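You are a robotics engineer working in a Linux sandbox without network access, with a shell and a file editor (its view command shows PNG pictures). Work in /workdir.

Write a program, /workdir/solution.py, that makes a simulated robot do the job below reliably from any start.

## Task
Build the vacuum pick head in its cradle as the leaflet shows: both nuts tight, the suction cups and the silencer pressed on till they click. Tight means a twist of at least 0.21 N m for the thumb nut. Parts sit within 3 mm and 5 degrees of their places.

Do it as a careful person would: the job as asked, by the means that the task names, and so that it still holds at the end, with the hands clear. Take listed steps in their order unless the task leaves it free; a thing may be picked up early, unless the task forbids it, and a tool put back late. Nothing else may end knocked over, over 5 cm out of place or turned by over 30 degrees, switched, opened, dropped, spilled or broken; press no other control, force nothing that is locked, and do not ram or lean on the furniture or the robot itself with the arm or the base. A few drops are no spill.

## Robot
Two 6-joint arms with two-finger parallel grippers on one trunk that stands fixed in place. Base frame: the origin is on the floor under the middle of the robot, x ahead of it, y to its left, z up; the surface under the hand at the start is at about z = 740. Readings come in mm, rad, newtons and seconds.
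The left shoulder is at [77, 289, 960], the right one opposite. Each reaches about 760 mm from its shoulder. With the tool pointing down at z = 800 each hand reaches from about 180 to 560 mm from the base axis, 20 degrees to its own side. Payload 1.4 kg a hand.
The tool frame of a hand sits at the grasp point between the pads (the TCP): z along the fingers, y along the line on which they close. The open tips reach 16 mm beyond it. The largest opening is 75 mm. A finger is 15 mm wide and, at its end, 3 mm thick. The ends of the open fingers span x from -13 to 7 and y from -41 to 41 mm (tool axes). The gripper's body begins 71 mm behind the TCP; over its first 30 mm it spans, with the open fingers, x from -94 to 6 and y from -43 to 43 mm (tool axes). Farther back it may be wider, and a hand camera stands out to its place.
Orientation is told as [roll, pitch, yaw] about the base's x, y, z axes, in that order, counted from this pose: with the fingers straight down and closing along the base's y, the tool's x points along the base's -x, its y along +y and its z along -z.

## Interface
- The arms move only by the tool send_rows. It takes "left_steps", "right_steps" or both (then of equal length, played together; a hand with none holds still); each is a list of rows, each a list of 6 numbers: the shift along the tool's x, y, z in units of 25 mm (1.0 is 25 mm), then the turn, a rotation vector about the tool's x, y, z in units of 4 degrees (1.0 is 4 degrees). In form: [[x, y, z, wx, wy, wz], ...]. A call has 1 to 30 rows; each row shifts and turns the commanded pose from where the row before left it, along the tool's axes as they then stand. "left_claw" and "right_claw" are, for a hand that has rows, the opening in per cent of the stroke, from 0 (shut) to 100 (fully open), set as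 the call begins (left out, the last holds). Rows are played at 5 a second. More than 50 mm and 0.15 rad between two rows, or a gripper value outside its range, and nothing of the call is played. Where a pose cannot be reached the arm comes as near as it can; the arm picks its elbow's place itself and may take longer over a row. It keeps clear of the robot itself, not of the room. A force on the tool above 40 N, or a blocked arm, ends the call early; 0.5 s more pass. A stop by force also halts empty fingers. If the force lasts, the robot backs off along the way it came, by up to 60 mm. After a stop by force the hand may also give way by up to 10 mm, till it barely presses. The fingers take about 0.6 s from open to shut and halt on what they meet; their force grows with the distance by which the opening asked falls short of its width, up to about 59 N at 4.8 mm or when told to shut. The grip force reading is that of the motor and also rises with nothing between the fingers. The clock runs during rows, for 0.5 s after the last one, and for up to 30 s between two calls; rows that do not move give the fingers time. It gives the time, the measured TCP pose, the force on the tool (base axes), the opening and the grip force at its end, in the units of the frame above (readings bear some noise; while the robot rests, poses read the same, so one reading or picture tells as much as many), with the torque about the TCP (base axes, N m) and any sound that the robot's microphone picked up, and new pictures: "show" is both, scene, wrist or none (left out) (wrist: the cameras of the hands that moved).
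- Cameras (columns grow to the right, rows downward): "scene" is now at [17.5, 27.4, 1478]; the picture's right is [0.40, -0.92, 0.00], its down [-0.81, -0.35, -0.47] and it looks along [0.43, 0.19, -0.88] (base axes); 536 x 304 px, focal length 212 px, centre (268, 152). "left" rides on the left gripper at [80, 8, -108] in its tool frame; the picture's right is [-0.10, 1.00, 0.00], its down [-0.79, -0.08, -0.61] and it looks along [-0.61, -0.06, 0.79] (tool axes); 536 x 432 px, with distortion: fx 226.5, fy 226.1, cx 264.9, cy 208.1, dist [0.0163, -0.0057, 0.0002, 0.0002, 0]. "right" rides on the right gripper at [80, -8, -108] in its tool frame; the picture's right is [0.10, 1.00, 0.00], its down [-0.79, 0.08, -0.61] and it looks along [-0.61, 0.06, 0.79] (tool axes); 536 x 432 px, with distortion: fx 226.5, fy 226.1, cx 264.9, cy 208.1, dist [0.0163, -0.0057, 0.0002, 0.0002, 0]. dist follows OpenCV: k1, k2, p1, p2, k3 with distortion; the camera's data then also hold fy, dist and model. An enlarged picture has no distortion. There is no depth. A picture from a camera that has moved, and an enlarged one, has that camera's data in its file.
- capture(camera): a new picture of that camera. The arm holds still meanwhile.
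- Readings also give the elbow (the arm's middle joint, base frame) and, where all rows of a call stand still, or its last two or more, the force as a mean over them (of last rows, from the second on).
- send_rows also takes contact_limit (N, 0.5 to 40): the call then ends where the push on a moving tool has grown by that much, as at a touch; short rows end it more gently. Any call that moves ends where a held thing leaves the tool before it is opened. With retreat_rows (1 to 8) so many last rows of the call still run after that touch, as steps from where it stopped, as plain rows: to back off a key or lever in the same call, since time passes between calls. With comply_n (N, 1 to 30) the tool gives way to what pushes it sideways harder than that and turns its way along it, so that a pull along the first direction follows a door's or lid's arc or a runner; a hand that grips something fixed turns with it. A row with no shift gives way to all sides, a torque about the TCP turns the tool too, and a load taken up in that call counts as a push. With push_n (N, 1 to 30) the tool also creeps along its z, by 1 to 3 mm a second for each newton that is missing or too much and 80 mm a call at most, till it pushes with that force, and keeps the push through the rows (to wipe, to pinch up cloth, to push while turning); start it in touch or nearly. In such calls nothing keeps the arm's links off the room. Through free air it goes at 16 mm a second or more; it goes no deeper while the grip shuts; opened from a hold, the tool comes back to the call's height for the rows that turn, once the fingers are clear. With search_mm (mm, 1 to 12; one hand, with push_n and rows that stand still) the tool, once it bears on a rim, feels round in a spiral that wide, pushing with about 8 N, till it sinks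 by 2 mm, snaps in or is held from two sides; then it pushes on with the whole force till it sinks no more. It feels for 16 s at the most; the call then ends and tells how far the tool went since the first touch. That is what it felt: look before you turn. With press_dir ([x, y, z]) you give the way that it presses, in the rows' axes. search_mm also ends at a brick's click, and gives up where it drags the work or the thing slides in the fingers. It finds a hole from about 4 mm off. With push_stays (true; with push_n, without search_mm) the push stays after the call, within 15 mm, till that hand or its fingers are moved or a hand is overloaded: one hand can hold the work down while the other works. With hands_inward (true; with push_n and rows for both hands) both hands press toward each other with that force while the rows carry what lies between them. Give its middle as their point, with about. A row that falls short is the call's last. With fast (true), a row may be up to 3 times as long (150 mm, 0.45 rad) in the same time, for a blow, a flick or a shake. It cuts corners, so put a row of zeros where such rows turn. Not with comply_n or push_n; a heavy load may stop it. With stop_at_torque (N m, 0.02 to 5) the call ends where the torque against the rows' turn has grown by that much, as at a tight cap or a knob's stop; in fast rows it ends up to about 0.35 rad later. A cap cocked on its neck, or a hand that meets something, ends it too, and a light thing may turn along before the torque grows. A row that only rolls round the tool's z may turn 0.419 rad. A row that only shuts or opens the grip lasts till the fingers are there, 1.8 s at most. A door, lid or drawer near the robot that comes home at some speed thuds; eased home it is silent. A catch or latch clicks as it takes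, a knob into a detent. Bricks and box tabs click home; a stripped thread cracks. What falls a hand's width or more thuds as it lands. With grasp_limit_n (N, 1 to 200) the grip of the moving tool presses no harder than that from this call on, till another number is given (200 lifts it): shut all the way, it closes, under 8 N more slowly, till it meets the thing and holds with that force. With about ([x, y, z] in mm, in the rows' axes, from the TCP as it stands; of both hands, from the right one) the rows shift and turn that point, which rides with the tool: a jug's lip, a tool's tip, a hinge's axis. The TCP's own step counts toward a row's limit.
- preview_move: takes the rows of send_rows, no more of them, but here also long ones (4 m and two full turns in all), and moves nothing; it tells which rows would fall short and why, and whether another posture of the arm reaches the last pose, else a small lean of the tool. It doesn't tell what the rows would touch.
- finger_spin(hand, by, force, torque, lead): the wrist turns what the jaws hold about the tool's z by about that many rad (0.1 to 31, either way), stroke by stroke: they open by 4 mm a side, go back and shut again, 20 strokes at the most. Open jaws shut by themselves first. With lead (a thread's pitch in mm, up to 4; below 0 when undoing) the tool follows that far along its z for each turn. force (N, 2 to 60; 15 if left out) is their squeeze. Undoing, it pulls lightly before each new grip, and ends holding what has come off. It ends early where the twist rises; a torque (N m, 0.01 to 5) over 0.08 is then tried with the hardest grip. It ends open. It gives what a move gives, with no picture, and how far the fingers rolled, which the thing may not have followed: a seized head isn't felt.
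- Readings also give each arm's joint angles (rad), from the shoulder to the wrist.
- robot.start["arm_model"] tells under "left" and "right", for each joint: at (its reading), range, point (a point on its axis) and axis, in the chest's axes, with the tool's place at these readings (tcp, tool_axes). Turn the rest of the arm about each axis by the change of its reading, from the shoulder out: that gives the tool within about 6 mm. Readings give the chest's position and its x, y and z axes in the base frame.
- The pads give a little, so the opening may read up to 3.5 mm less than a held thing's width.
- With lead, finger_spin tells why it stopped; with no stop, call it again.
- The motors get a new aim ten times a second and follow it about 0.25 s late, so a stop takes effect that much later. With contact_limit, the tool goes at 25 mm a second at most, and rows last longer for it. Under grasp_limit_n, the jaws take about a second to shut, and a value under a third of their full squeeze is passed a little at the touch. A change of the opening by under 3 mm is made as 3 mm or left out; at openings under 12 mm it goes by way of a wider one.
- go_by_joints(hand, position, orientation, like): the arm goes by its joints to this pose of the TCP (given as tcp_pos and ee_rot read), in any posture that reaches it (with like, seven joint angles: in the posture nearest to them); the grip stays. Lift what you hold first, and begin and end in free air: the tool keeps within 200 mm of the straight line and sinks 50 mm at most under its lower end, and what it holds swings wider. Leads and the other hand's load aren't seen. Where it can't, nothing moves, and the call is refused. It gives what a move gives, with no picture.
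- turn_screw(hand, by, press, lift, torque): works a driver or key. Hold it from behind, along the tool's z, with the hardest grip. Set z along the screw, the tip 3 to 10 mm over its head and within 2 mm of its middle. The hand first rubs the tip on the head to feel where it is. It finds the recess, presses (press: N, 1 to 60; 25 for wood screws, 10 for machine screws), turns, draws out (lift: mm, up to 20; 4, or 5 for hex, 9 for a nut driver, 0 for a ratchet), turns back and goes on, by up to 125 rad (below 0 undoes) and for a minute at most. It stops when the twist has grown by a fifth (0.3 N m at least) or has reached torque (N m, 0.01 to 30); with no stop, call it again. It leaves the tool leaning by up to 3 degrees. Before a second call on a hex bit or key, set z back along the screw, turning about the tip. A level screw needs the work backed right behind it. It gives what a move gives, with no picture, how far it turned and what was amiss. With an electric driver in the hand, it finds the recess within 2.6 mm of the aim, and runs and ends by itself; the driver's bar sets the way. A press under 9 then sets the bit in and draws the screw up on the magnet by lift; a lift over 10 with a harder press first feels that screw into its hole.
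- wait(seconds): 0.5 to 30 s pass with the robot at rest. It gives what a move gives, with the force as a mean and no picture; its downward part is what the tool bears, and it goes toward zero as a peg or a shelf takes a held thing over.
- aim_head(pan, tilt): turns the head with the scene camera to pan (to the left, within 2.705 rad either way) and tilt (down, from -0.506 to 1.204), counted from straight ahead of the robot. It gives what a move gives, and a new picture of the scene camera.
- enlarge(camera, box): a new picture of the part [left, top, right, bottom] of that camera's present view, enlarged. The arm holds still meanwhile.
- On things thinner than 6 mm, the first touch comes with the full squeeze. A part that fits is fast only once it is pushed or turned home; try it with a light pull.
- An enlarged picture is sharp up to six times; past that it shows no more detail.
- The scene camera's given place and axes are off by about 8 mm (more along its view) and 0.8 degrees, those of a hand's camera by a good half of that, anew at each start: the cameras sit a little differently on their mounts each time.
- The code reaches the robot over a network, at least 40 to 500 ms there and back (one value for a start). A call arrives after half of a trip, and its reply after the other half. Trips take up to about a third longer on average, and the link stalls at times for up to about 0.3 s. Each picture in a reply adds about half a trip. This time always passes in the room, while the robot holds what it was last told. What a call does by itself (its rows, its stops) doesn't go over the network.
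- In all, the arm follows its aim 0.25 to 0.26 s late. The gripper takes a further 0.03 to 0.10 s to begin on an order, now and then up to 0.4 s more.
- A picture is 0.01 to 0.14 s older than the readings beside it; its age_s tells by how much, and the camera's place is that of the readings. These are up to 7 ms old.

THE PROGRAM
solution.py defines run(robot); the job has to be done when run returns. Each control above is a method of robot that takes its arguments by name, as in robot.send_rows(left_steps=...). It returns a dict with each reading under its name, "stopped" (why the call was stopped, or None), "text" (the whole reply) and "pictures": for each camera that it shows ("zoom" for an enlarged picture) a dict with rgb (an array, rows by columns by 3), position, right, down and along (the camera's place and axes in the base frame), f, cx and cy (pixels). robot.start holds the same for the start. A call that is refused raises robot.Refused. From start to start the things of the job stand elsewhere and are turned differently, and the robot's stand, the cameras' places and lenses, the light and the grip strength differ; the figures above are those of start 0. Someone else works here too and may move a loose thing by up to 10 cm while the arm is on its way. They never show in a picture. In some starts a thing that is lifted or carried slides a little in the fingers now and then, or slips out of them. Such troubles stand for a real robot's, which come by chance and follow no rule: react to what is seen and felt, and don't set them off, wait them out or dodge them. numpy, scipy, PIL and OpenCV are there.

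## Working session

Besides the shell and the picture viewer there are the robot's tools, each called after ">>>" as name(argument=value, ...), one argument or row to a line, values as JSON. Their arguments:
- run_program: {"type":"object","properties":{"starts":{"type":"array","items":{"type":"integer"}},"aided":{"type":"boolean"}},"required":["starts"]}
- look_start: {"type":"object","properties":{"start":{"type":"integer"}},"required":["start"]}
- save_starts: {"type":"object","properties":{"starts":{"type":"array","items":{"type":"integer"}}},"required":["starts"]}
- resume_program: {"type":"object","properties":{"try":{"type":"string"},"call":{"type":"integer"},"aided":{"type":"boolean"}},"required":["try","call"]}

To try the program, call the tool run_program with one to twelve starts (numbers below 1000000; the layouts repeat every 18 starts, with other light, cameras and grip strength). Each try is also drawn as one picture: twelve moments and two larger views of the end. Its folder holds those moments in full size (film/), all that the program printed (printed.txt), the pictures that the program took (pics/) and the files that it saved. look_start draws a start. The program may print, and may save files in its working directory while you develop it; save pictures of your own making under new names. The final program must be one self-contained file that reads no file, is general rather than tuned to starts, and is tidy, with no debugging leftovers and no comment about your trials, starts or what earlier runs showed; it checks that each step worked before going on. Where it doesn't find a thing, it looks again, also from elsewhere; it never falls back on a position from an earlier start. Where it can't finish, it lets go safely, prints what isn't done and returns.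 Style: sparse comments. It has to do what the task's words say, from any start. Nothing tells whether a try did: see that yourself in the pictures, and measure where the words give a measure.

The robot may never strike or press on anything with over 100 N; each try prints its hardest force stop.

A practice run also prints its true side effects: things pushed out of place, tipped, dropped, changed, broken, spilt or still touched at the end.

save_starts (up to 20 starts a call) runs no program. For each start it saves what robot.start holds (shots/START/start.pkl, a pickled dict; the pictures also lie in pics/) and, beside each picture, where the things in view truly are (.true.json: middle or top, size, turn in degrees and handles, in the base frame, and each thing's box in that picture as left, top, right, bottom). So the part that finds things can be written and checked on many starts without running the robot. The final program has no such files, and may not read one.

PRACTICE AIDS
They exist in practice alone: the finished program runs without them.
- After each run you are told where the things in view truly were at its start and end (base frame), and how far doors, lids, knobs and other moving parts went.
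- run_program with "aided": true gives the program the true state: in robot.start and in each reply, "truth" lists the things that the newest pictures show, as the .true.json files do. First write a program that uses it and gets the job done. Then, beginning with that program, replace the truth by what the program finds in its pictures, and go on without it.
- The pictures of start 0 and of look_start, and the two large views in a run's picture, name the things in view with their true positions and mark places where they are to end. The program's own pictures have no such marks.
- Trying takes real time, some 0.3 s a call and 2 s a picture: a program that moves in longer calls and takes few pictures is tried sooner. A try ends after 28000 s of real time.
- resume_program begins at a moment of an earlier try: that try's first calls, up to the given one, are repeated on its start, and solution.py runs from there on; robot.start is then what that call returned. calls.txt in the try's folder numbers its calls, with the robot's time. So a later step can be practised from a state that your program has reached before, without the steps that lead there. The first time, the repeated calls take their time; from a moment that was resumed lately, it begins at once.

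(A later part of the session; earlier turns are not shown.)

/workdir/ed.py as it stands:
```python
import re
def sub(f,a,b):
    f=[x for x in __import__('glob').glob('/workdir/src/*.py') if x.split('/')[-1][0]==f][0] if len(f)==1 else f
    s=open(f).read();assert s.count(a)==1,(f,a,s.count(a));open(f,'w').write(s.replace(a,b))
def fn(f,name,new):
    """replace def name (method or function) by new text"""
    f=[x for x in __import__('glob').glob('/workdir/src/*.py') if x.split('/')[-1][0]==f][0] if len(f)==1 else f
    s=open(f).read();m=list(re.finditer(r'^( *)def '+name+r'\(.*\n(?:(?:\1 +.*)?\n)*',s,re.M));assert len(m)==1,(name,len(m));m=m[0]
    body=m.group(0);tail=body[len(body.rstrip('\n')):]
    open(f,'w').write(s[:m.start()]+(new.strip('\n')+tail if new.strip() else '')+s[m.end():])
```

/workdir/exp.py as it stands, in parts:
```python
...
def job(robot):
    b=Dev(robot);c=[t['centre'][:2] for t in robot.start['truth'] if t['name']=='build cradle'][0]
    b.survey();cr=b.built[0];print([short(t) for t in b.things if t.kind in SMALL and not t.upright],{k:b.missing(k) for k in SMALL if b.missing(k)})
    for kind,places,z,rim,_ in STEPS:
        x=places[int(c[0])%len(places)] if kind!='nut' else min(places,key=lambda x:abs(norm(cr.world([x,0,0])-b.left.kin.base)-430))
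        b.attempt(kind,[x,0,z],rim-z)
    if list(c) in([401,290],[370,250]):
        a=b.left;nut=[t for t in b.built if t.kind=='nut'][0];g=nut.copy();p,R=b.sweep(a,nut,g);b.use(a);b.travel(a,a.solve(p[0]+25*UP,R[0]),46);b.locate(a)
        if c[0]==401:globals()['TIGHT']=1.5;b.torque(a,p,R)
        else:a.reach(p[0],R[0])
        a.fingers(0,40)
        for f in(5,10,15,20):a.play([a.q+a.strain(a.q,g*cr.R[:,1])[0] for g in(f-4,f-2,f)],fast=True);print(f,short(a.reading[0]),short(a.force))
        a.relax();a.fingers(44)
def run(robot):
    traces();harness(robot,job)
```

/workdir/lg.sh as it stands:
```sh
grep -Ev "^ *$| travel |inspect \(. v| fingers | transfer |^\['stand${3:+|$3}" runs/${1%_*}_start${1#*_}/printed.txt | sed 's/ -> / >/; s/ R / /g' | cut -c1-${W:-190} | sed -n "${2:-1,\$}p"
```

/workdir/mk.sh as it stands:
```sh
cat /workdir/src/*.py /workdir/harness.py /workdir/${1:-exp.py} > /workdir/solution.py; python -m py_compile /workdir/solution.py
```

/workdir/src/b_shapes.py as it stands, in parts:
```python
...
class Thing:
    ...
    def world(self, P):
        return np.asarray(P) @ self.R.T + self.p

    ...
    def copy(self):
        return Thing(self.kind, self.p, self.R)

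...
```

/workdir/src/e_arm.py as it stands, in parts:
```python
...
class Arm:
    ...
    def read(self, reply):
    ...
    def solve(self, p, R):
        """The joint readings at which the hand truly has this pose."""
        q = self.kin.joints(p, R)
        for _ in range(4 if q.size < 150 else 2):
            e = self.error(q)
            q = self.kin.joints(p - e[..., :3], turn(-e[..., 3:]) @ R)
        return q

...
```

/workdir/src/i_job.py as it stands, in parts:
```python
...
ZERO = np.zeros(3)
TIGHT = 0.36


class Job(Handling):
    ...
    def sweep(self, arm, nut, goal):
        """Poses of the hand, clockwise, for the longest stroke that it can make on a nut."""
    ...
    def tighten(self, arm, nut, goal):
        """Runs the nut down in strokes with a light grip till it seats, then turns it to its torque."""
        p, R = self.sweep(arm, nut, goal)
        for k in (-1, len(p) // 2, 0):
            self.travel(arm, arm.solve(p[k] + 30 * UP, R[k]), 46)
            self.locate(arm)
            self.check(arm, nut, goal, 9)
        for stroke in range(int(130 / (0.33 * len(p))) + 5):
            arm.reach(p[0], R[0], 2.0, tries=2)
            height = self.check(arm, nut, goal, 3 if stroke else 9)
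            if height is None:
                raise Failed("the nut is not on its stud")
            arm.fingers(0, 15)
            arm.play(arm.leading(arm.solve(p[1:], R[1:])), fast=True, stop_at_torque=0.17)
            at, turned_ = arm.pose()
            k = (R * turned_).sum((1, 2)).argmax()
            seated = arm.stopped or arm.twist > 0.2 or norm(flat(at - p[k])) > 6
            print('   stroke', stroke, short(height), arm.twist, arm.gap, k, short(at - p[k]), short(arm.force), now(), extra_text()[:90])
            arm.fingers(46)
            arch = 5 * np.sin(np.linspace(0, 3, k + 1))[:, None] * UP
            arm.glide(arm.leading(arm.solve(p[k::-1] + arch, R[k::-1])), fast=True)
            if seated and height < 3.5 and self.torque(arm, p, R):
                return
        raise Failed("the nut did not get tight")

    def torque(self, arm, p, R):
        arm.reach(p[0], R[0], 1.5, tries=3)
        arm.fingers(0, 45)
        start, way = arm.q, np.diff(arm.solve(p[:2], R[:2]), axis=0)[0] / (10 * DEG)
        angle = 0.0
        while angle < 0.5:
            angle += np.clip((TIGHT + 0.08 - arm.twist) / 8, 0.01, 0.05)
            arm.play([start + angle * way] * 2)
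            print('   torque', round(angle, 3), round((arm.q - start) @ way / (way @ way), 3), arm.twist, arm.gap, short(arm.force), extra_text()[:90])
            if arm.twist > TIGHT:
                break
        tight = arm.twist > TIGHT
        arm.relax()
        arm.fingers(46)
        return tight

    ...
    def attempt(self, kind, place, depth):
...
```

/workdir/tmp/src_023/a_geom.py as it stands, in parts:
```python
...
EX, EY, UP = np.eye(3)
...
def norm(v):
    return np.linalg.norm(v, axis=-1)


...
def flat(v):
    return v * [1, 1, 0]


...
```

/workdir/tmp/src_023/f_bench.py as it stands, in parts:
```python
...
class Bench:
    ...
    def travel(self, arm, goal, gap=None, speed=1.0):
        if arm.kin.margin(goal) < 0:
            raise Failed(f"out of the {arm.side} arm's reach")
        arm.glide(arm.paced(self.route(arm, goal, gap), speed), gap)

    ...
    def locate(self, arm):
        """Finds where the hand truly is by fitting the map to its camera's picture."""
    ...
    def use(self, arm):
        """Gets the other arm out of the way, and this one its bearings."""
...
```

```bash
cd /workdir && export OMP_NUM_THREADS=1; python - <<'E'
from ed import *
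sub('i','TIGHT = 0.36\n','TIGHT = 0.33   # N m beyond the twist that is read while the nut runs free\n')
sub('i','''        for stroke in range(int(130 / (0.33 * len(p))) + 5):
''','''        running = [0.1]
        for stroke in range(int(130 / (0.33 * len(p))) + 5):
''')
sub('i','''            seated = arm.stopped or arm.twist > 0.2 or norm(flat(at - p[k])) > 6
''','''            seated = arm.stopped or arm.twist > np.median(running) + 0.12 or norm(flat(at - p[k])) > 6
            running += [max(arm.twist, 0.06)] * (not arm.stopped)
''')
sub('i','self.torque(arm, p, R):','self.torque(arm, p, R, np.median(running) + TIGHT):')
sub('i','def torque(self, arm, p, R):','def torque(self, arm, p, R, twist):')
sub('i','(TIGHT + 0.08 - arm.twist) / 8, 0.01, 0.05)','(twist + 0.1 - arm.twist) / 6, 0.02, 0.06)')
sub('i','''            if arm.twist > TIGHT:
                break
        tight = arm.twist > TIGHT
''','''            if arm.twist > twist:
                break
        tight = arm.twist > twist
''')
s=open('exp.py').read()
a=s.index("        x=places[");b=s.index("def run(robot)")
s=s[:a]+'''        x=places[int(c[0])%len(places)] if kind!='nut' else max(places,key=lambda x:abs(norm(cr.world([x,0,0])-b.left.kin.base)-430)*(-1 if c[0]==401 else 1))
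        b.attempt(kind,[x,0,z],rim-z)
    if list(c) in([401,290],):
        a=b.left;nut=[t for t in b.built if t.kind=='nut'][0];g=nut.copy();p,R=b.sweep(a,nut,g);b.use(a);b.travel(a,a.solve(p[0]+25*UP,R[0]),46);b.locate(a)
        for k in range(4):
            if b.torque(a,p,R,1.5):break
'''+s[b:]
open('exp.py','w').write(s)
E
sh mk.sh; cat fk.sh; timeout 500 sh fk.sh "0" "5" | tail -12
```

```text
export OMP_NUM_THREADS=1; (timeout 560 python fake.py $1 > tmp/f1.txt 2>&1 &  timeout 560 python fake.py $2 > tmp/f2.txt 2>&1; wait); cat tmp/f1.txt tmp/f2.txt | grep -v "stroke\|torque" | sed -E 's/ [LR]-?[0-3]?0\([0-3]\)//g; s/ >\[[-0-9,]*\]\([0-2]\)/ >/g'
0  | bar | man | fil | ste | car > | pla | nut sw13 sw13 | sil | cup sim 895 cpu 10
5  | bar | man | fil > > | ste L40(4) > R44(2) > R52(4) >[422,12](3) | car R131(4) >[354,-96]ly(2) L-52(5) >[410,-144](6) | pla | nut sw13 > sw8 | sil > | cup > > sim 1239 cpu 51
```

>>> run_program(
  starts=[54,58,59,61,64,67,69,70],
  aided=true,
)

```text
start 54: the program ran to its end; ended at 849 s after 544 calls; force stops 0; side effects: none; picture: runs/024_start54/film.png
truly, at the start (base frame, mm): build cradle middle [401.0, 290.0, 764.0], turned -176.0 degrees; carrier bar middle [400.0, 405.0, 782.0], turned 0.0 degrees; vacuum manifold middle [400.0, 480.0, 758.0], turned 0.0 degrees; clamp plate middle [400.0, 555.0, 759.0], turned 0.0 degrees; bronze filter middle [297.0, -184.0, 751.0], turned -43.0 degrees; cup stem middle [534.0, 110.0, 770.0], turned -61.0 degrees; bronze filter middle [450.0, -27.0, 751.0], turned 81.0 degrees; cup stem middle [544.0, 144.0, 770.0], turned -159.0 degrees; bronze filter middle [284.0, -142.0, 751.0], turned -58.0 degrees; cup stem middle [478.0, 63.0, 770.0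], turned 165.0 degrees; bronze filter middle [313.0, -65.0, 751.0], turned -93.0 degrees; cup stem middle [422.0, 83.0, 770.0], turned 42.0 degrees; venturi cartridge middle [546.0, -142.0, 769.0], turned -9.0 degrees; suction cup middle [332.0, 37.0, 758.0], turned 96.0 degrees; suction cup middle [326.0, -129.0, 758.0], turned -148.0 degrees; suction cup middle [400.0, -36.0, 758.0], turned -79.0 degrees
truly, at the end (base frame, mm): build cradle middle [401.0, 290.0, 764.0], turned -176.0 degrees; carrier bar middle [400.0, 290.0, 798.0], turned 3.0 degrees; vacuum manifold middle [400.0, 290.0, 796.0], turned 3.0 degrees; clamp plate middle [400.0, 290.0, 812.0], turned 3.0 degrees; cup stem middle [361.0, 288.0, 821.0], turned 82.0 degrees; venturi cartridge middle [399.0, 290.0, 810.0], turned 82.0 degrees; suction cup middle [361.0, 288.0, 849.0], turned 136.0 degrees; suction cup middle [326.0, -129.0, 758.0], turned -148.0 degrees; suction cup middle [400.0, -36.0, 758.0], turned -79.0 degrees; suction cup middle [366.0, -157.0, 758.0], turned -79.0 degrees; silencer middle [399.0, 290.0, 838.0], turned 169.0 degrees; thumb nut middle [518.0, 297.0, 824.0], turned 143.0 degrees; thumb nut middle [273.0, -86.0, 754.0], turned 66.0 degrees; kit board middle [400.0, 200.0, 747.0], turned -90.0 degrees; head leaflet middle [695.0, 218.0, 873.0], turned -92.0 degrees; box leaflet middle [884.0, -265.0, 1493.0], turned -90.0 degrees

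start 58: the program ran to its end; ended at 559 s after 425 calls; force stops 0; side effects: head plate is still touched; picture: runs/024_start58/film.png
truly, at the start (base frame, mm): build cradle middle [420.0, 200.0, 764.0], turned -90.0 degrees; carrier bar middle [400.0, 405.0, 782.0], turned 0.0 degrees; vacuum manifold middle [400.0, 480.0, 758.0], turned 0.0 degrees; clamp plate middle [400.0, 555.0, 759.0], turned 0.0 degrees; bronze filter middle [289.0, -181.0, 751.0], turned -156.0 degrees; cup stem middle [575.0, -92.0, 764.0], turned 29.0 degrees; bronze filter middle [379.0, -201.0, 751.0], turned 151.0 degrees; cup stem middle [552.0, 9.0, 770.0], turned -160.0 degrees; bronze filter middle [330.0, 37.0, 751.0], turned -53.0 degrees; cup stem middle [549.0, 178.0, 770.0], turned 31.0 degrees; bronze filter middle [322.0, -9.0, 751.0], turned 170.0 degrees; cup stem middle [323.0, -237.0, 746.0], turned 179.0 degrees; venturi cartridge middle [249.0, -69.0, 769.0], turned -106.0 degrees; suction cup middle [288.0, -91.0, 758.0], turned 148.0 degrees; suction cup middle [464.0, 17.0, 758.0], turned 33.0 degrees; suction cup middle [370.0, -161.0, 758.0], turned -49.0 degrees
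truly, at the end (base frame, mm): build cradle middle [420.0, 200.0, 764.0], turned -90.0 degrees; carrier bar middle [420.0, 199.0, 798.0], turned -90.0 degrees; vacuum manifold middle [419.0, 199.0, 796.0], turned -90.0 degrees; clamp plate middle [415.0, 198.0, 897.0], turned -90.0 degrees; cup stem middle [549.0, 178.0, 770.0], turned 31.0 degrees; cup stem middle [419.0, 123.0, 821.0], turned 79.0 degrees; venturi cartridge middle [419.0, 199.0, 810.0], turned -56.0 degrees; suction cup middle [464.0, 17.0, 758.0], turned 33.0 degrees; thumb nut middle [444.0, -62.0, 754.0], turned -96.0 degrees; thumb nut middle [321.0, -137.0, 754.0], turned 4.0 degrees; kit board middle [400.0, 200.0, 747.0], turned -90.0 degrees; head leaflet middle [696.0, 220.0, 873.0], turned -95.0 degrees; box leaflet middle [884.0, -265.0, 1493.0], turned -90.0 degrees

start 59: the program ran to its end; ended at 929 s after 641 calls; force stops 0; side effects: none; picture: runs/024_start59/film.png
truly, at the start (base frame, mm): build cradle middle [477.0, 203.0, 764.0], turned -169.0 degrees; carrier bar middle [500.0, 405.0, 782.0], turned 0.0 degrees; vacuum manifold middle [500.0, 480.0, 758.0], turned 0.0 degrees; clamp plate middle [500.0, 555.0, 759.0], turned 0.0 degrees; bronze filter middle [415.0, -185.0, 751.0], turned -69.0 degrees; cup stem middle [641.0, -13.0, 770.0], turned 23.0 degrees; bronze filter middle [427.0, -144.0, 751.0], turned 15.0 degrees; cup stem middle [699.0, -90.0, 764.0], turned 140.0 degrees; bronze filter middle [530.0, 28.0, 751.0], turned 20.0 degrees; cup stem middle [661.0, 217.0, 770.0], turned 91.0 degrees; bronze filter middle [380.0, -68.0, 751.0], turned 83.0 degrees; cup stem middle [460.0, 91.0, 770.0], turned 128.0 degrees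; venturi cartridge middle [699.0, -146.0, 749.0], turned -87.0 degrees; suction cup middle [440.0, -48.0, 758.0], turned -78.0 degrees; suction cup middle [569.0, -15.0, 758.0], turned 58.0 degrees; suction cup middle [480.0, -41.0, 758.0], turned -61.0 degrees
truly, at the end (base frame, mm): build cradle middle [477.0, 203.0, 764.0], turned -169.0 degrees; carrier bar middle [477.0, 203.0, 798.0], turned 10.0 degrees; vacuum manifold middle [477.0, 203.0, 796.0], turned 10.0 degrees; clamp plate middle [478.0, 203.0, 812.0], turned 10.0 degrees; bronze filter middle [415.0, -185.0, 751.0], turned -69.0 degrees; cup stem middle [641.0, -13.0, 770.0], turned 23.0 degrees; bronze filter middle [427.0, -144.0, 751.0], turned 15.0 degrees; cup stem middle [699.0, -90.0, 764.0], turned 140.0 degrees; bronze filter middle [380.0, -68.0, 751.0], turned 83.0 degrees; cup stem middle [440.0, 196.0, 821.0], turned 134.0 degrees; venturi cartridge middle [477.0, 203.0, 810.0], turned 179.0 degrees; suction cup middle [440.0, -48.0, 758.0], turned -78.0 degrees; suction cup middle [569.0, -15.0, 758.0], turned 58.0 degrees; suction cup middle [440.0, 196.0, 849.0], turned -33.0 degrees; suction cup middle [500.0, -110.0, 758.0], turned -24.0 degrees; silencer middle [477.0, 203.0, 838.0], turned -92.0 degrees

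start 61: the program ran to its end; ended at 555 s after 274 calls; force stops 0; side effects: head venturi is still touched; head cradle is still touched; head manifold is still touched; picture: runs/024_start61/film.png
truly, at the start (base frame, mm): build cradle middle [325.0, 232.0, 764.0], turned 174.0 degrees; carrier bar middle [350.0, 455.0, 782.0], turned 0.0 degrees; vacuum manifold middle [350.0, 530.0, 758.0], turned 0.0 degrees; bronze filter middle [241.0, -105.0, 751.0], turned -103.0 degrees; cup stem middle [452.0, 345.0, 770.0], turned -63.0 degrees; bronze filter middle [375.0, 53.0, 751.0], turned -46.0 degrees; cup stem middle [425.0, 16.0, 770.0], turned 151.0 degrees; bronze filter middle [289.0, 0.0, 751.0], turned -3.0 degrees; cup stem middle [541.0, 234.0, 761.0], turned -107.0 degrees; bronze filter middle [351.0, -47.0, 751.0], turned 85.0 degrees; cup stem middle [432.0, -102.0, 770.0], turned 40.0 degrees; venturi cartridge middle [546.0, -146.0, 749.0], turned 90.0 degrees; suction cup middle [228.0, 71.0, 758.0], turned 63.0 degrees; suction cup middle [223.0, -149.0, 758.0], turned -65.0 degrees; suction cup middle [291.0, -68.0, 758.0], turned -17.0 degrees; suction cup middle [322.0, -114.0, 758.0], turned 36.0 degrees
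truly, at the end (base frame, mm): build cradle middle [325.0, 232.0, 764.0], turned 174.0 degrees; carrier bar middle [325.0, 232.0, 798.0], turned -5.0 degrees; vacuum manifold middle [324.0, 232.0, 796.0], turned -5.0 degrees; clamp plate middle [350.0, 605.0, 759.0], turned 0.0 degrees; bronze filter middle [241.0, -105.0, 751.0], turned -103.0 degrees; cup stem middle [452.0, 345.0, 770.0], turned -63.0 degrees; cup stem middle [425.0, 16.0, 770.0], turned 151.0 degrees; bronze filter middle [289.0, 0.0, 751.0], turned -3.0 degrees; bronze filter middle [351.0, -47.0, 751.0], turned 85.0 degrees; cup stem middle [432.0, -102.0, 770.0], turned 40.0 degrees; venturi cartridge middle [273.0, 115.0, 797.0], turned 119.0 degrees; suction cup middle [228.0, 71.0, 758.0], turned 63.0 degrees; suction cup middle [223.0, -149.0, 758.0], turned -62.0 degrees; suction cup middle [291.0, -68.0, 758.0], turned -17.0 degrees; suction cup middle [322.0, -114.0, 758.0], turned 36.0 degrees; silencer middle [410.0, -144.0, 759.0], turned 52.0 degrees

start 64: the program ran to its end; ended at 927 s after 557 calls; force stops 0; side effects: head cup0 is still touched; picture: runs/024_start64/film.png
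truly, at the start (base frame, mm): build cradle middle [390.0, 200.0, 764.0], turned -120.0 degrees; carrier bar middle [400.0, 405.0, 782.0], turned 0.0 degrees; vacuum manifold middle [474.0, 479.0, 758.0], turned -4.0 degrees; clamp plate middle [400.0, 555.0, 759.0], turned 0.0 degrees; bronze filter middle [318.0, -158.0, 751.0], turned 137.0 degrees; cup stem middle [524.0, 223.0, 770.0], turned 96.0 degrees; bronze filter middle [469.0, -86.0, 751.0], turned -18.0 degrees; cup stem middle [547.0, -82.0, 770.0], turned 109.0 degrees; bronze filter middle [395.0, -211.0, 747.0], turned 177.0 degrees; cup stem middle [589.0, 55.0, 752.0], turned -99.0 degrees; bronze filter middle [403.0, -110.0, 751.0], turned -80.0 degrees; cup stem middle [236.0, -168.0, 770.0], turned 39.0 degrees; venturi cartridge middle [515.0, -172.0, 769.0], turned 90.0 degrees; suction cup middle [443.0, -152.0, 758.0], turned 77.0 degrees; suction cup middle [280.0, -149.0, 758.0], turned 73.0 degrees; suction cup middle [329.0, -192.0, 758.0], turned -97.0 degrees
truly, at the end (base frame, mm): build cradle middle [390.0, 200.0, 764.0], turned -120.0 degrees; carrier bar middle [390.0, 200.0, 798.0], turned 60.0 degrees; vacuum manifold middle [390.0, 200.0, 796.0], turned 60.0 degrees; clamp plate middle [390.0, 201.0, 812.0], turned 60.0 degrees; bronze filter middle [318.0, -158.0, 751.0], turned 137.0 degrees; cup stem middle [524.0, 223.0, 770.0], turned 96.0 degrees; bronze filter middle [469.0, -86.0, 751.0], turned -18.0 degrees; cup stem middle [547.0, -82.0, 770.0], turned 109.0 degrees; cup stem middle [371.0, 167.0, 821.0], turned -19.0 degrees; bronze filter middle [403.0, -110.0, 751.0], turned -80.0 degrees; cup stem middle [236.0, -168.0, 770.0], turned 39.0 degrees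; venturi cartridge middle [390.0, 200.0, 810.0], turned 118.0 degrees; suction cup middle [381.0, 159.0, 853.0], turned -59.0 degrees; suction cup middle [280.0, -149.0, 758.0], turned 73.0 degrees; suction cup middle [329.0, -192.0, 758.0], turned -97.0 degrees; suction cup middle [295.0, -200.0, 758.0], turned 3.0 degrees

start 67: the program ran to its end; ended at 1624 s after 1349 calls; force stops 0; side effects: head silencer is still touched; picture: runs/024_start67/film.png
truly, at the start (base frame, mm): build cradle middle [470.0, 150.0, 764.0], turned -90.0 degrees; carrier bar middle [450.0, 355.0, 782.0], turned 0.0 degrees; vacuum manifold middle [463.0, 611.0, 752.0], turned -177.0 degrees; clamp plate middle [450.0, 505.0, 759.0], turned 0.0 degrees; bronze filter middle [376.0, -160.0, 751.0], turned -53.0 degrees; cup stem middle [531.0, -83.0, 770.0], turned 46.0 degrees; bronze filter middle [431.0, -229.0, 751.0], turned 42.0 degrees; cup stem middle [591.0, 158.0, 770.0], turned -166.0 degrees; bronze filter middle [343.0, -9.0, 751.0], turned -24.0 degrees; cup stem middle [607.0, 4.0, 770.0], turned -13.0 degrees; bronze filter middle [342.0, -200.0, 751.0], turned 23.0 degrees; cup stem middle [565.0, -179.0, 770.0], turned 90.0 degrees; venturi cartridge middle [643.0, -220.0, 749.0], turned 91.0 degrees; suction cup middle [447.0, -42.0, 758.0], turned 64.0 degrees; suction cup middle [363.0, -236.0, 758.0], turned -74.0 degrees; suction cup middle [488.0, -56.0, 758.0], turned 131.0 degrees
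truly, at the end (base frame, mm): build cradle middle [470.0, 150.0, 764.0], turned -90.0 degrees; carrier bar middle [470.0, 150.0, 798.0], turned -90.0 degrees; vacuum manifold middle [469.0, 150.0, 796.0], turned 90.0 degrees; clamp plate middle [470.0, 151.0, 812.0], turned -90.0 degrees; bronze filter middle [376.0, -160.0, 751.0], turned -53.0 degrees; cup stem middle [531.0, -83.0, 770.0], turned 46.0 degrees; cup stem middle [470.0, 188.0, 821.0], turned -169.0 degrees; bronze filter middle [342.0, -200.0, 751.0], turned 23.0 degrees; venturi cartridge middle [470.0, 151.0, 810.0], turned 57.0 degrees; suction cup middle [447.0, -42.0, 758.0], turned 64.0 degrees; suction cup middle [363.0, -236.0, 758.0], turned -74.0 degrees; suction cup middle [488.0, -56.0, 758.0], turned 131.0 degrees; suction cup middle [331.0, -72.0, 758.0], turned -105.0 degrees; silencer middle [475.0, 146.0, 850.0], turned -35.0 degrees; thumb nut middle [469.0, 32.0, 824.0], turned 119.0 degrees; thumb nut middle [460.0, -140.0, 754.0], turned 8.0 degrees

start 69: the program ran to its end; ended at 1225 s after 710 calls; force stops 0; side effects: none; picture: runs/024_start69/film.png
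truly, at the start (base frame, mm): build cradle middle [320.0, 100.0, 764.0], turned -90.0 degrees; carrier bar middle [300.0, 305.0, 782.0], turned 0.0 degrees; vacuum manifold middle [300.0, 380.0, 758.0], turned 0.0 degrees; clamp plate middle [300.0, 455.0, 759.0], turned 0.0 degrees; bronze filter middle [218.0, -272.0, 751.0], turned -113.0 degrees; cup stem middle [486.0, -66.0, 759.0], turned 47.0 degrees; bronze filter middle [299.0, -151.0, 751.0], turned -175.0 degrees; cup stem middle [449.0, -17.0, 770.0], turned 154.0 degrees; bronze filter middle [330.0, -272.0, 751.0], turned -164.0 degrees; cup stem middle [416.0, 25.0, 770.0], turned -105.0 degrees; bronze filter middle [223.0, -67.0, 751.0], turned 93.0 degrees; cup stem middle [498.0, -222.0, 746.0], turned 129.0 degrees; venturi cartridge middle [415.0, -272.0, 769.0], turned 90.0 degrees; suction cup middle [196.0, -151.0, 758.0], turned 51.0 degrees; suction cup middle [315.0, -196.0, 758.0], turned 39.0 degrees; suction cup middle [272.0, -283.0, 758.0], turned 43.0 degrees
truly, at the end (base frame, mm): build cradle middle [320.0, 100.0, 764.0], turned -90.0 degrees; carrier bar middle [320.0, 101.0, 798.0], turned -90.0 degrees; vacuum manifold middle [320.0, 100.0, 796.0], turned -90.0 degrees; clamp plate middle [320.0, 101.0, 812.0], turned -90.0 degrees; bronze filter middle [218.0, -272.0, 751.0], turned -113.0 degrees; cup stem middle [434.0, 96.0, 770.0], turned -77.0 degrees; bronze filter middle [330.0, -272.0, 751.0], turned -164.0 degrees; cup stem middle [416.0, 25.0, 770.0], turned -105.0 degrees; cup stem middle [320.0, 25.0, 821.0], turned 3.0 degrees; suction cup middle [196.0, -151.0, 758.0], turned 51.0 degrees; suction cup middle [315.0, -196.0, 758.0], turned 39.0 degrees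; suction cup middle [272.0, -283.0, 758.0], turned 43.0 degrees; kit board middle [300.0, 100.0, 747.0], turned -90.0 degrees; box leaflet middle [784.0, -365.0, 1493.0], turned -90.0 degrees; head leaflet middle [595.0, 117.0, 873.0], turned -92.0 degrees

start 70: the program ran to its end; ended at 738 s after 487 calls; force stops 0; side effects: none; picture: runs/024_start70/film.png
truly, at the start (base frame, mm): build cradle middle [255.0, 214.0, 764.0], turned -85.0 degrees; carrier bar middle [300.0, 405.0, 782.0], turned 0.0 degrees; vacuum manifold middle [300.0, 480.0, 758.0], turned 0.0 degrees; clamp plate middle [300.0, 555.0, 759.0], turned 0.0 degrees; bronze filter middle [298.0, -153.0, 751.0], turned 155.0 degrees; cup stem middle [446.0, -71.0, 770.0], turned -77.0 degrees; cup stem middle [436.0, 205.0, 770.0], turned -153.0 degrees; bronze filter middle [237.0, -186.0, 751.0], turned 6.0 degrees; cup stem middle [426.0, 110.0, 770.0], turned -21.0 degrees; bronze filter middle [355.0, 20.0, 751.0], turned -20.0 degrees; cup stem middle [462.0, -143.0, 770.0], turned -38.0 degrees; venturi cartridge middle [441.0, -184.0, 769.0], turned 80.0 degrees; suction cup middle [264.0, -143.0, 758.0], turned 78.0 degrees; suction cup middle [299.0, -48.0, 758.0], turned 88.0 degrees; suction cup middle [286.0, -94.0, 758.0], turned -60.0 degrees; suction cup middle [364.0, -55.0, 758.0], turned 94.0 degrees
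truly, at the end (base frame, mm): build cradle middle [255.0, 214.0, 764.0], turned -85.0 degrees; carrier bar middle [254.0, 214.0, 798.0], turned -85.0 degrees; vacuum manifold middle [254.0, 215.0, 796.0], turned -85.0 degrees; clamp plate middle [254.0, 215.0, 812.0], turned -85.0 degrees; cup stem middle [446.0, -71.0, 770.0], turned -77.0 degrees; cup stem middle [247.0, 291.0, 821.0], turned -109.0 degrees; cup stem middle [426.0, 110.0, 770.0], turned -21.0 degrees; cup stem middle [462.0, -143.0, 770.0], turned -38.0 degrees; venturi cartridge middle [254.0, 214.0, 810.0], turned 132.0 degrees; suction cup middle [247.0, 291.0, 849.0], turned 132.0 degrees; suction cup middle [364.0, -55.0, 758.0], turned 94.0 degrees; silencer middle [254.0, 214.0, 838.0], turned -119.0 degrees; thumb nut middle [244.0, 332.0, 824.0], turned -47.0 degrees; thumb nut middle [212.0, -110.0, 754.0], turned -16.0 degrees; kit board middle [300.0, 200.0, 747.0], turned -90.0 degrees; box leaflet middle [784.0, -265.0, 1493.0], turned -90.0 degrees
```

```bash
cd /workdir; for s in 54 58 59 61 64 67 69 70; do echo "== $s"; grep -Ev "^ " runs/024_start$s/printed.txt | sed -E 's/ attempt \(([a-z]+) .*\) ->/ \1/' | cut -c1-200 | tr '\n' ';' | cut -c1-1500; echo; done
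```

```text
== 54
1-13 survey () ->  t=6.5 26s;[] {};14-39 bar  t=71.1 ;40-71 manifold  t=113.6 ;the filter is held too deep;72-130 filter  t=198.8 5s;131-151 stem  t=228.5 ;152-209 cartridge  t=324.1 6s;210-315 plate  t=447.6 4s;316-426 nut  t=667.6 6s;427-454 silencer  t=711.3 ;455-486 cup  t=757.9 2s;487-487 travel (L [-0.1,0.7,1.3,1.1,1.6,1.7] 46) ->   ;488-488 locate  -> v0.75  ;489-491 reach  ->  [-0.1,1.0,0.5] ;492-492 fingers (0 45) ->  28.8 ;503-503 fingers (46) ->  46.0 ;504-505 reach  ->  [0.8,0.7,-0.6] ;506-506 fingers (0 45) ->  28.8 ;517-517 fingers (46) ->  46.0 ;518-519 reach  ->  [-0.0,0.3,1.1] ;520-520 fingers (0 45) ->  28.8 ;531-531 fingers (46) ->  45.6 ;532-532 reach  ->  [0.4,-0.0,-0.2] ;533-533 fingers (0 45) ->  28.8 ;544-544 fingers (46) ->  45.6 ;real 1889 cpu 58;

== 58
1-31 survey () ->  t=96.6 89s;['stem[320.5,-206.5,749.8]/93.3'] {};32-54 bar  t=131.4 ;55-114 manifold  t=191.6 2s;115-133 filter  t=215.9 2s;the stem does not sit in its place;134-192 stem  t=310.4 21s;193-216 cartridge  t=343.5 3s;the plate jammed;the plate would not go in;out of the left arm's reach;out of the left arm's reach;out of the left arm's reach;217-425 plate ! t=558.7 15s;Traceback (most recent call last):;<run_path>.Abort;real 1424 cpu 133;

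== 59
1-19 survey () ->  t=46.2 42s;['cartridge[675.7,-159.5,746.2]/89.6'] {};20-64 bar  t=100.6 ;65-107 manifold  t=150.3 ;the filter is held too deep;108-169 filter  t=230.1 5s;170-194 stem  t=258.9 ;195-267 cartridge  t=398.9 37s;268-303 plate  t=439.1 ;304-439 nut  t=668.9 5s;the silencer would not go in;440-596 silencer  t=872.7 16s;597-641 cup  t=928.6 ;real 2413 cpu 113;

== 61
1-32 survey () ->  t=86.2 84s;['cartridge[534.5,-148.8,747.9]/89.5', 'stem[533.1,232.5,743.9]/47.2'] {};33-55 bar  t=116.6 ;56-82 manifold  t=149.2 ;83-121 filter  t=195.8 3s;the stem is not where it was;122-227 stem  t=441.0 103s;a move was refused: row 4 steps farther than a row can; nothing moved;no clear way for the left arm;out of the left arm's reach;out of the left arm's reach;out of the left arm's reach;228-274 cartridge ! t=555.3 60s;Traceback (most recent call last):;<run_path>.Abort;real 1211 cpu 253;

== 64
1-41 survey () ->  t=127.1 117s;['filter[385.9,-221.2,747.2]/90.3', 'stem[556.7,50.5,745.2]/77.0'] {};42-73 bar  t=164.6 ;74-102 manifold  t=197.4 ;103-147 filter  t=270.8 9s;148-239 stem  t=469.7 80s;240-284 cartridge  t=535.8 5s;285-382 plate  t=628.6 6s;383-501 nut  t=843.0 8s;502-524 silencer  t=880.0 2s;out of the right arm's reach;out of the right arm's reach;out of the right arm's reach;out of the right arm's reach;out of the right arm's reach;out of the right arm's reach;525-557 cup ! t=927.3 ;Traceback (most recent call last):;<run_path>.Abort;real 2161 cpu 232;

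== 67
1-22 survey () ->  t=43.6 53s;['cartridge[617.6,-220.0,747.2]/90.0'] {};23-60 bar  t=103.3 2s;61-99 manifold  t=150.1 ;the filter would not go in;100-219 filter  t=291.6 9s;220-247 stem  t=325.4 ;248-347 cartridge  t=513.3 52s;the plate would not go in;the plate would not go in;the plate would not go in;the plate would not go in;348-1108 plate  t=1257.6 42s;1109-1230 nut  t=1471.4 7s;the silencer would not go in;1231-1349 silencer ! t=1624.1 10s;Traceback (most recent call last):;<run_path>.Abort;real 4338 cpu 180;

== 69
1-55 survey () ->  t=128.0 77s;['stem[465.7,-77.9,744.7]/55.9', 'stem[477.5,-250.5,748.4]/94.2'] {'nut': 1};56-80 bar  t=164.3 ;81-106 manifold  t=205.5 ;the filter is held too deep;107-166 filter  t=296.0 6s;the stem is not where it was;167-299 stem  t=611.1 98s;300-322 cartridge  t=650.7 ;the plate would not go in;323-478 plate  t=852.7 12s;the nut would not go in;479-707 nut  t=1219.1 12s;the silencer is not where it was;708-710 silencer ! t=1223.4 ;Traceback (most recent call last):;<run_path>.Abort;real 2681 cpu 212;

== 70
1-34 survey () ->  t=71.1 38s;[] {};35-64 bar  t=113.0 ;65-117 manifold  t=173.9 3s;118-141 filter  t=205.6 ;142-165 stem  t=236.8 ;166-186 cartridge  t=271.6 ;187-242 plate  t=338.1 3s;the nut is not where it was;the nut is not where it was;the nut is not where it was;the nut is not where it was;243-422 nut  t=643.5 27s;423-445 silencer  t=680.1 4s;446-487 cup  t=737.0 4s;real 1634 cpu 84;
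```

```bash
cd /workdir && W=150 sh lg.sh 024_54 '1,2000' 'examine|locate' | awk -F'[ -]+' '{n=($1==""?$2:$1)} (n>=72&&n<=84)||(n>=152&&n<=260)' | grep -v "reach" | head -80; grep torque runs/024_start54/printed.txt | cut -c1-70 | awk '{print $2,$3,$4,$5,$7,$8}' | tr '\n' ';'
```

```text
   74-74 look (L filter[460.4,-30.6,746.2]) >True 0.99 
  72-85 pick (L filter[454.2,-25.8,773.6]/2.0 g10) >  
 72-85 fetch  >L  
72-130 attempt (filter (-38.00 0 40.50) 21.50) > t=198.8 5s
  152-151 next_move (cartridge[554.0,-147.6,746.0] cartridge[416.6,288.4,786.5]) >(0.97 g20 cartridge[278.0,120.0,746.0])  
   157-157 look (R cartridge[554.0,-147.7,745.9]) >True 0.89 
   166-166 inspect  > 0.96 grip [10.1,0.3,39.6] [-21.0,-0.4] 
  152-166 pick (R cartridge[552.0,-148.6,773.4]/2.4 g20) >  3s
   169-169 inspect  > 0.97 grip [9.9,0.2,40.1] [-21.4,-0.2] 
   176-176 look (R cartridge[278.9,117.8,746.2]) >True 0.84 
  167-176 put_down (R cartridge[278.0,120.0,746.0]) >  
   180-180 look (L cartridge[277.8,117.2,746.3]) >True 0.92 
   185-185 inspect  > 0.94 grip [0.1,-0.2,41.0] [-0.2,0.4] 
  177-185 pick (L cartridge[277.3,118.6,781.2] g0) >  
 152-185 fetch  >L  6s
  188-188 sight  >0.90 off [3.8,-3.0,40.5] tilt [-0.7,-0.1] grip [-0.1,-0.2,41.4] [-0.3,0.2] 
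 186-188 bring  >  
  193-193 sight  >0.87 off [-1.2,-0.1,26.1] tilt [-0.8,-0.1] grip [0.5,-0.1,39.9] [0.3,0.2] 
  194-194 work  >20.95 off [-3.4,-0.5,21.0] F [-0.4,0.9,7.6]  
  195-195 sight  >0.90 off [-4.3,0.8,23.4] tilt [-0.6,0.1] grip [1.4,0.1,38.0] [1.2,0.0] 
  202-202 sight  >0.88 off [0.2,0.3,22.3] tilt [0.3,-0.1] grip [1.1,0.1,38.5] [1.0,-0.0] 
  203-203 work  >11.85 off [-1.3,0.6,11.8] F [-3.8,0.7,1.7]  
 189-203 enter  >  
  204-204 work  >1.56 off [-1.6,0.3,1.6] F [3.2,-0.6,7.7]  
  205-205 check  >2.08  
 204-205 feed  >  
  209-209 check  >0.33  
 209-209 seated  >True  
152-209 attempt (cartridge (0 0 40.50) 21.50) > t=324.1 6s
   212-212 look (L plate[419.9,554.3,755.2]) >True 0.93 
   217-217 inspect  > 0.93 grip [0.5,0.0,17.8] [-0.5,0.1] 
  210-217 pick (L plate[416.9,550.6,800.2]/1.5 g0) >  
 210-217 fetch  >L  
  220-221 sight  >0.86 off [3.3,-0.6,61.2] tilt [-0.9,0.8] grip [0.4,-0.0,17.9] [-0.4,-0.2] 
 218-221 bring  >  
 223-224 sight  >0.86 off [0.1,-0.4,40.1] tilt [0.2,-0.3] grip [0.6,-0.0,17.7] [-0.3,-0.5] 
  226-227 sight  >0.86 off [0.2,0.1,28.9] tilt [0.3,-0.4] grip [0.6,0.0,17.9] [-0.3,-0.8] 
  228-228 work  >23.67 off [-0.5,-0.8,23.7] F [4.1,0.1,3.4]  
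  229-230 sight  >0.84 off [-0.9,-0.4,24.3] tilt [0.1,-0.3] grip [0.6,0.1,17.8] [-0.1,-0.7] 
  237-238 sight  >0.87 off [-0.4,-0.7,28.9] tilt [0.4,-0.1] grip [0.6,-0.0,17.7] [-0.2,-0.7] 
  239-239 work  >23.39 off [-1.9,0.3,23.4] F [2.3,0.2,2.4]  
  240-241 sight  >0.85 off [-2.1,1.6,24.2] tilt [0.2,-0.0] grip [0.6,0.0,17.8] [0.3,-0.5] 
  245-246 sight  >0.86 off [1.9,-0.4,30.6] tilt [-0.1,-0.2] grip [0.4,0.0,17.7] [0.3,-0.8] 
  247-247 work  >23.16 off [-0.9,0.5,23.2] F [1.3,-0.6,3.2]  
  248-249 sight  >0.86 off [-0.8,-0.1,24.3] tilt [0.1,-0.4] grip [0.4,0.0,17.8] [0.9,-0.9] 
  255-256 sight  >0.86 off [1.2,-1.9,30.2] tilt [0.1,0.2] grip [0.3,0.0,17.7] [0.9,-0.8] 
  260-261 sight  >0.86 off [0.6,-1.8,30.3] tilt [0.2,0.2] grip [0.3,0.0,17.8] [0.8,-0.8] 
 225-305 enter  >  3s
210-315 attempt (plate (0 0 62) 26) > t=447.6 4s
10 1.07 -0.19 27.6 [1.8,0.3,-1.4] [5.4,0.5,0.3];0.06 0.045 0.08 27.2  ;0.12 0.078 0.22 27.2  ;0.168 0.123 0.25 27.2  ;0.212 0.167 0.31 27.2  ;0.245 0.203 0.33 27.2  ;0.275 0.228 0.37 27.2  ;0.298 0.25 0.38 27.2  ;0.32 0.268 0.41 27.2  ;0.34 0.284 0.51 27.2  ;0.06 0.02 0.24 28.8  ;0.12 0.082 0.19 28.4  ;0.18 0.156 0.17 28.0  ;0.24 0.218 0.08 27.2  ;0.3 0.248 0.32 26.8  ;0.36 0.304 0.38 26.8  ;0.42 0.352 0.5 26.8  ;0.48 0.402 0.54 26.8  ;0.54 0.45 0.62 26.8  ;0.06 0.006 0.4 28.8  ;0.12 0.068 0.4 28.8  ;0.18 0.13 0.3 28.8  ;0.24 0.19 0.27 28.8  ;0.3 0.26 0.06 28.0  ;0.36 0.326 0.11 27.2  ;0.42 0.368 0.4 27.2  ;0.48 0.415 0.32 26.8  ;0.54 0.468 0.51 26.8  ;0.06 0.009 0.36 28.8  ;0.12 0.062 0.42 28.8  ;0.18 0.118 0.42 28.8  ;0.24 0.192 0.35 28.8  ;0.3 0.263 0.21 28.4  ;0.36 0.331 0.07 28.0  ;0.42 0.395 0.14 27.2  ;0.48 0.42 0.3 26.8  ;0.54 0.467 0.49 26.8  ;0.06 0.005 0.39 28.8  ;0.12 0.052 0.5 28.8  ;0.18 0.117 0.36 28.8  ;0.24 0.189 0.25 28.8  ;0.3 0.256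 0.2 28.4  ;0.36 0.327 0.11 27.6  ;0.42 0.374 0.2 27.2  ;0.48 0.418 0.36 27.2  ;0.54 0.469 0.41 26.8  ;
```

```bash
cd /workdir && cat > lr.sh <<'E'
# lr.sh run a b [exclude]
W=${W:-150} sh lg.sh $1 '1,9000' "examine|locate${4:+|$4}" | awk -F'[ -]+' -v a=$2 -v b=$3 '{n=($1==""?$2:$1); if(n+0>0)m=n+0} (m>=a&&m<=b)' | sed -E 's/^ *([0-9]+)-[0-9]+/\1/'
E
sh lr.sh 024_67 348 520 'reach' | cut -c1-110 | head -60;
```

```text
350 look (L plate[447.6,506.3,755.5]) >True 0.87 
359 inspect  > 0.87 grip [-0.9,-0.1,15.9] [-0.3,0.2] 
348 pick (L plate[444.6,503.3,799.3]/2.2 g0) >  
348 fetch  >L  
362 sight  >0.84 off [-1.7,-1.1,51.4] tilt [0.5,-0.5] grip [-1.0,-0.1,15.9] [-0.1,-0.2] 
360 bring  >  
368 sight  >0.86 off [-2.5,-1.0,45.4] tilt [0.3,0.7] grip [-1.0,-0.0,15.9] [-0.1,-0.7] 
374 sight  >0.87 off [-2.1,-0.2,44.4] tilt [-0.0,0.3] grip [-1.0,0.0,15.8] [-0.1,-0.9] 
379 sight  >0.87 off [-2.6,-0.6,44.3] tilt [0.1,0.0] grip [-1.0,0.0,15.8] [-0.1,-0.7] 
384 sight  >0.85 off [-2.4,-0.6,32.4] tilt [0.2,0.1] grip [-1.0,-0.0,15.8] [-0.1,-0.6] 
388 sight  >0.86 off [-2.0,-0.3,30.3] tilt [0.1,0.3] grip [-1.0,-0.0,15.8] [-0.2,-0.9] 
393 sight  >0.86 off [-1.8,0.2,32.1] tilt [0.0,0.0] grip [-1.0,-0.0,15.8] [-0.1,-0.8] 
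395 work  >25.72 off [1.0,-0.7,25.7] F [3.4,-1.3,1.4]  
396 sight  >0.84 off [0.8,-1.8,25.6] tilt [-0.3,0.7] grip [-1.0,-0.0,15.7] [-0.1,-0.8] 
402 sight  >0.87 off [-2.4,0.7,30.3] tilt [0.2,-0.1] grip [-1.0,-0.0,15.8] [-0.1,-0.5] 
405 sight  >0.87 off [-2.4,0.4,30.9] tilt [0.2,-0.1] grip [-1.0,-0.0,15.8] [-0.1,-0.5] 
408 sight  >0.87 off [-2.4,0.3,31.0] tilt [0.2,-0.0] grip [-1.0,-0.0,15.8] [-0.1,-0.6] 
410 work  >26.15 off [-0.5,-1.2,26.1] F [2.7,-1.4,0.1]  
411 sight  >0.85 off [-1.0,-1.7,26.0] tilt [-0.1,0.8] grip [-1.0,-0.0,15.7] [-0.2,-0.7] 
417 sight  >0.87 off [-1.9,0.9,31.4] tilt [0.1,0.1] grip [-1.0,-0.0,15.8] [-0.2,-0.7] 
420 sight  >0.87 off [-1.9,0.7,31.8] tilt [-0.0,0.1] grip [-1.0,-0.0,15.8] [-0.2,-0.8] 
423 sight  >0.86 off [-1.7,1.2,32.1] tilt [0.0,0.0] grip [-1.0,-0.0,15.8] [-0.2,-0.7] 
425 work  >26.29 off [-0.3,-0.8,26.3] F [3.1,-1.3,1.3]  
426 sight  >0.86 off [-1.1,-1.2,26.3] tilt [0.0,0.8] grip [-1.0,-0.0,15.8] [-0.2,-0.7] 
432 sight  >0.87 off [-2.1,1.1,31.8] tilt [0.3,-0.1] grip [-1.0,-0.0,15.8] [-0.1,-0.6] 
436 sight  >0.86 off [-2.0,1.1,32.0] tilt [0.3,-0.0] grip [-1.0,-0.0,15.8] [-0.1,-0.6] 
440 sight  >0.87 off [-1.8,1.0,32.2] tilt [0.2,0.1] grip [-1.0,-0.0,15.8] [-0.2,-0.7] 
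442 work  >26.16 off [0.3,-0.0,26.2] F [1.2,-0.3,-0.5]  
443 sight  >0.84 off [-0.2,-1.1,26.2] tilt [-0.2,0.6] grip [-1.0,-0.0,15.7] [-0.1,-0.6] 
449 sight  >0.86 off [-2.0,-0.3,33.1] tilt [0.1,0.0] grip [-1.0,-0.0,15.8] [-0.2,-0.6] 
454 sight  >0.84 off [-0.2,2.8,29.4] tilt [-0.1,-0.2] grip [-0.9,0.0,15.8] [-0.1,-0.8] 
459 sight  >0.86 off [-1.4,1.2,31.7] tilt [0.2,-0.0] grip [-1.0,-0.0,15.8] [-0.1,-0.6] 
461 work  >25.42 off [1.6,-1.0,25.4] F [2.6,-1.3,0.2]  
462 sight  >0.84 off [0.7,-1.4,26.6] tilt [-0.4,0.7] grip [-1.2,-0.1,16.0] [-0.0,-0.4] 
470 sight  >0.84 off [-1.6,1.7,30.9] tilt [0.0,-0.1] grip [-1.0,-0.0,15.8] [-0.1,-0.4] 
475 sight  >0.86 off [-2.1,0.7,32.2] tilt [0.1,0.1] grip [-1.0,-0.0,15.9] [-0.1,-0.6] 
480 sight  >0.86 off [-1.9,0.9,31.2] tilt [0.0,0.3] grip [-1.0,-0.0,15.8] [-0.1,-0.7] 
482 work  >26.06 off [0.4,0.6,26.1] F [8.2,-3.6,1.7]  
483 sight  >0.84 off [0.3,0.1,25.8] tilt [-0.5,0.4] grip [-1.0,-0.0,15.8] [-0.2,-0.7] 
490 sight  >0.86 off [-2.7,0.9,34.1] tilt [0.1,-0.0] grip [-1.0,-0.0,15.8] [-0.1,-0.8] 
495 sight  >0.87 off [-2.5,0.2,34.1] tilt [-0.0,0.1] grip [-1.0,-0.0,15.8] [-0.2,-0.7] 
500 sight  >0.86 off [-3.0,-0.5,33.5] tilt [0.2,-0.1] grip [-1.0,-0.0,15.8] [-0.2,-0.5] 
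502 work  >26.20 off [-1.0,-0.7,26.2] F [3.8,-3.5,0.3]  
503 sight  >0.86 off [-0.9,-1.3,26.3] tilt [-0.3,0.6] grip [-1.0,-0.0,15.8] [-0.2,-0.7] 
510 sight  >0.87 off [-2.5,1.3,31.8] tilt [0.1,-0.2] grip [-1.0,-0.0,15.8] [-0.1,-0.5] 
515 sight  >0.87 off [-2.3,0.4,32.2] tilt [0.0,0.1] grip [-1.0,-0.0,15.8] [-0.2,-0.7] 
519 sight  >0.87 off [-1.9,0.4,32.1] tilt [0.1,-0.0] grip [-1.0,-0.0,15.8] [-0.2,-0.7] 
381 enter  >!the plate would not go in  9s
the plate would not go in
348 attempt (plate (0 0 62) 26) > t=1257.6 42s
```

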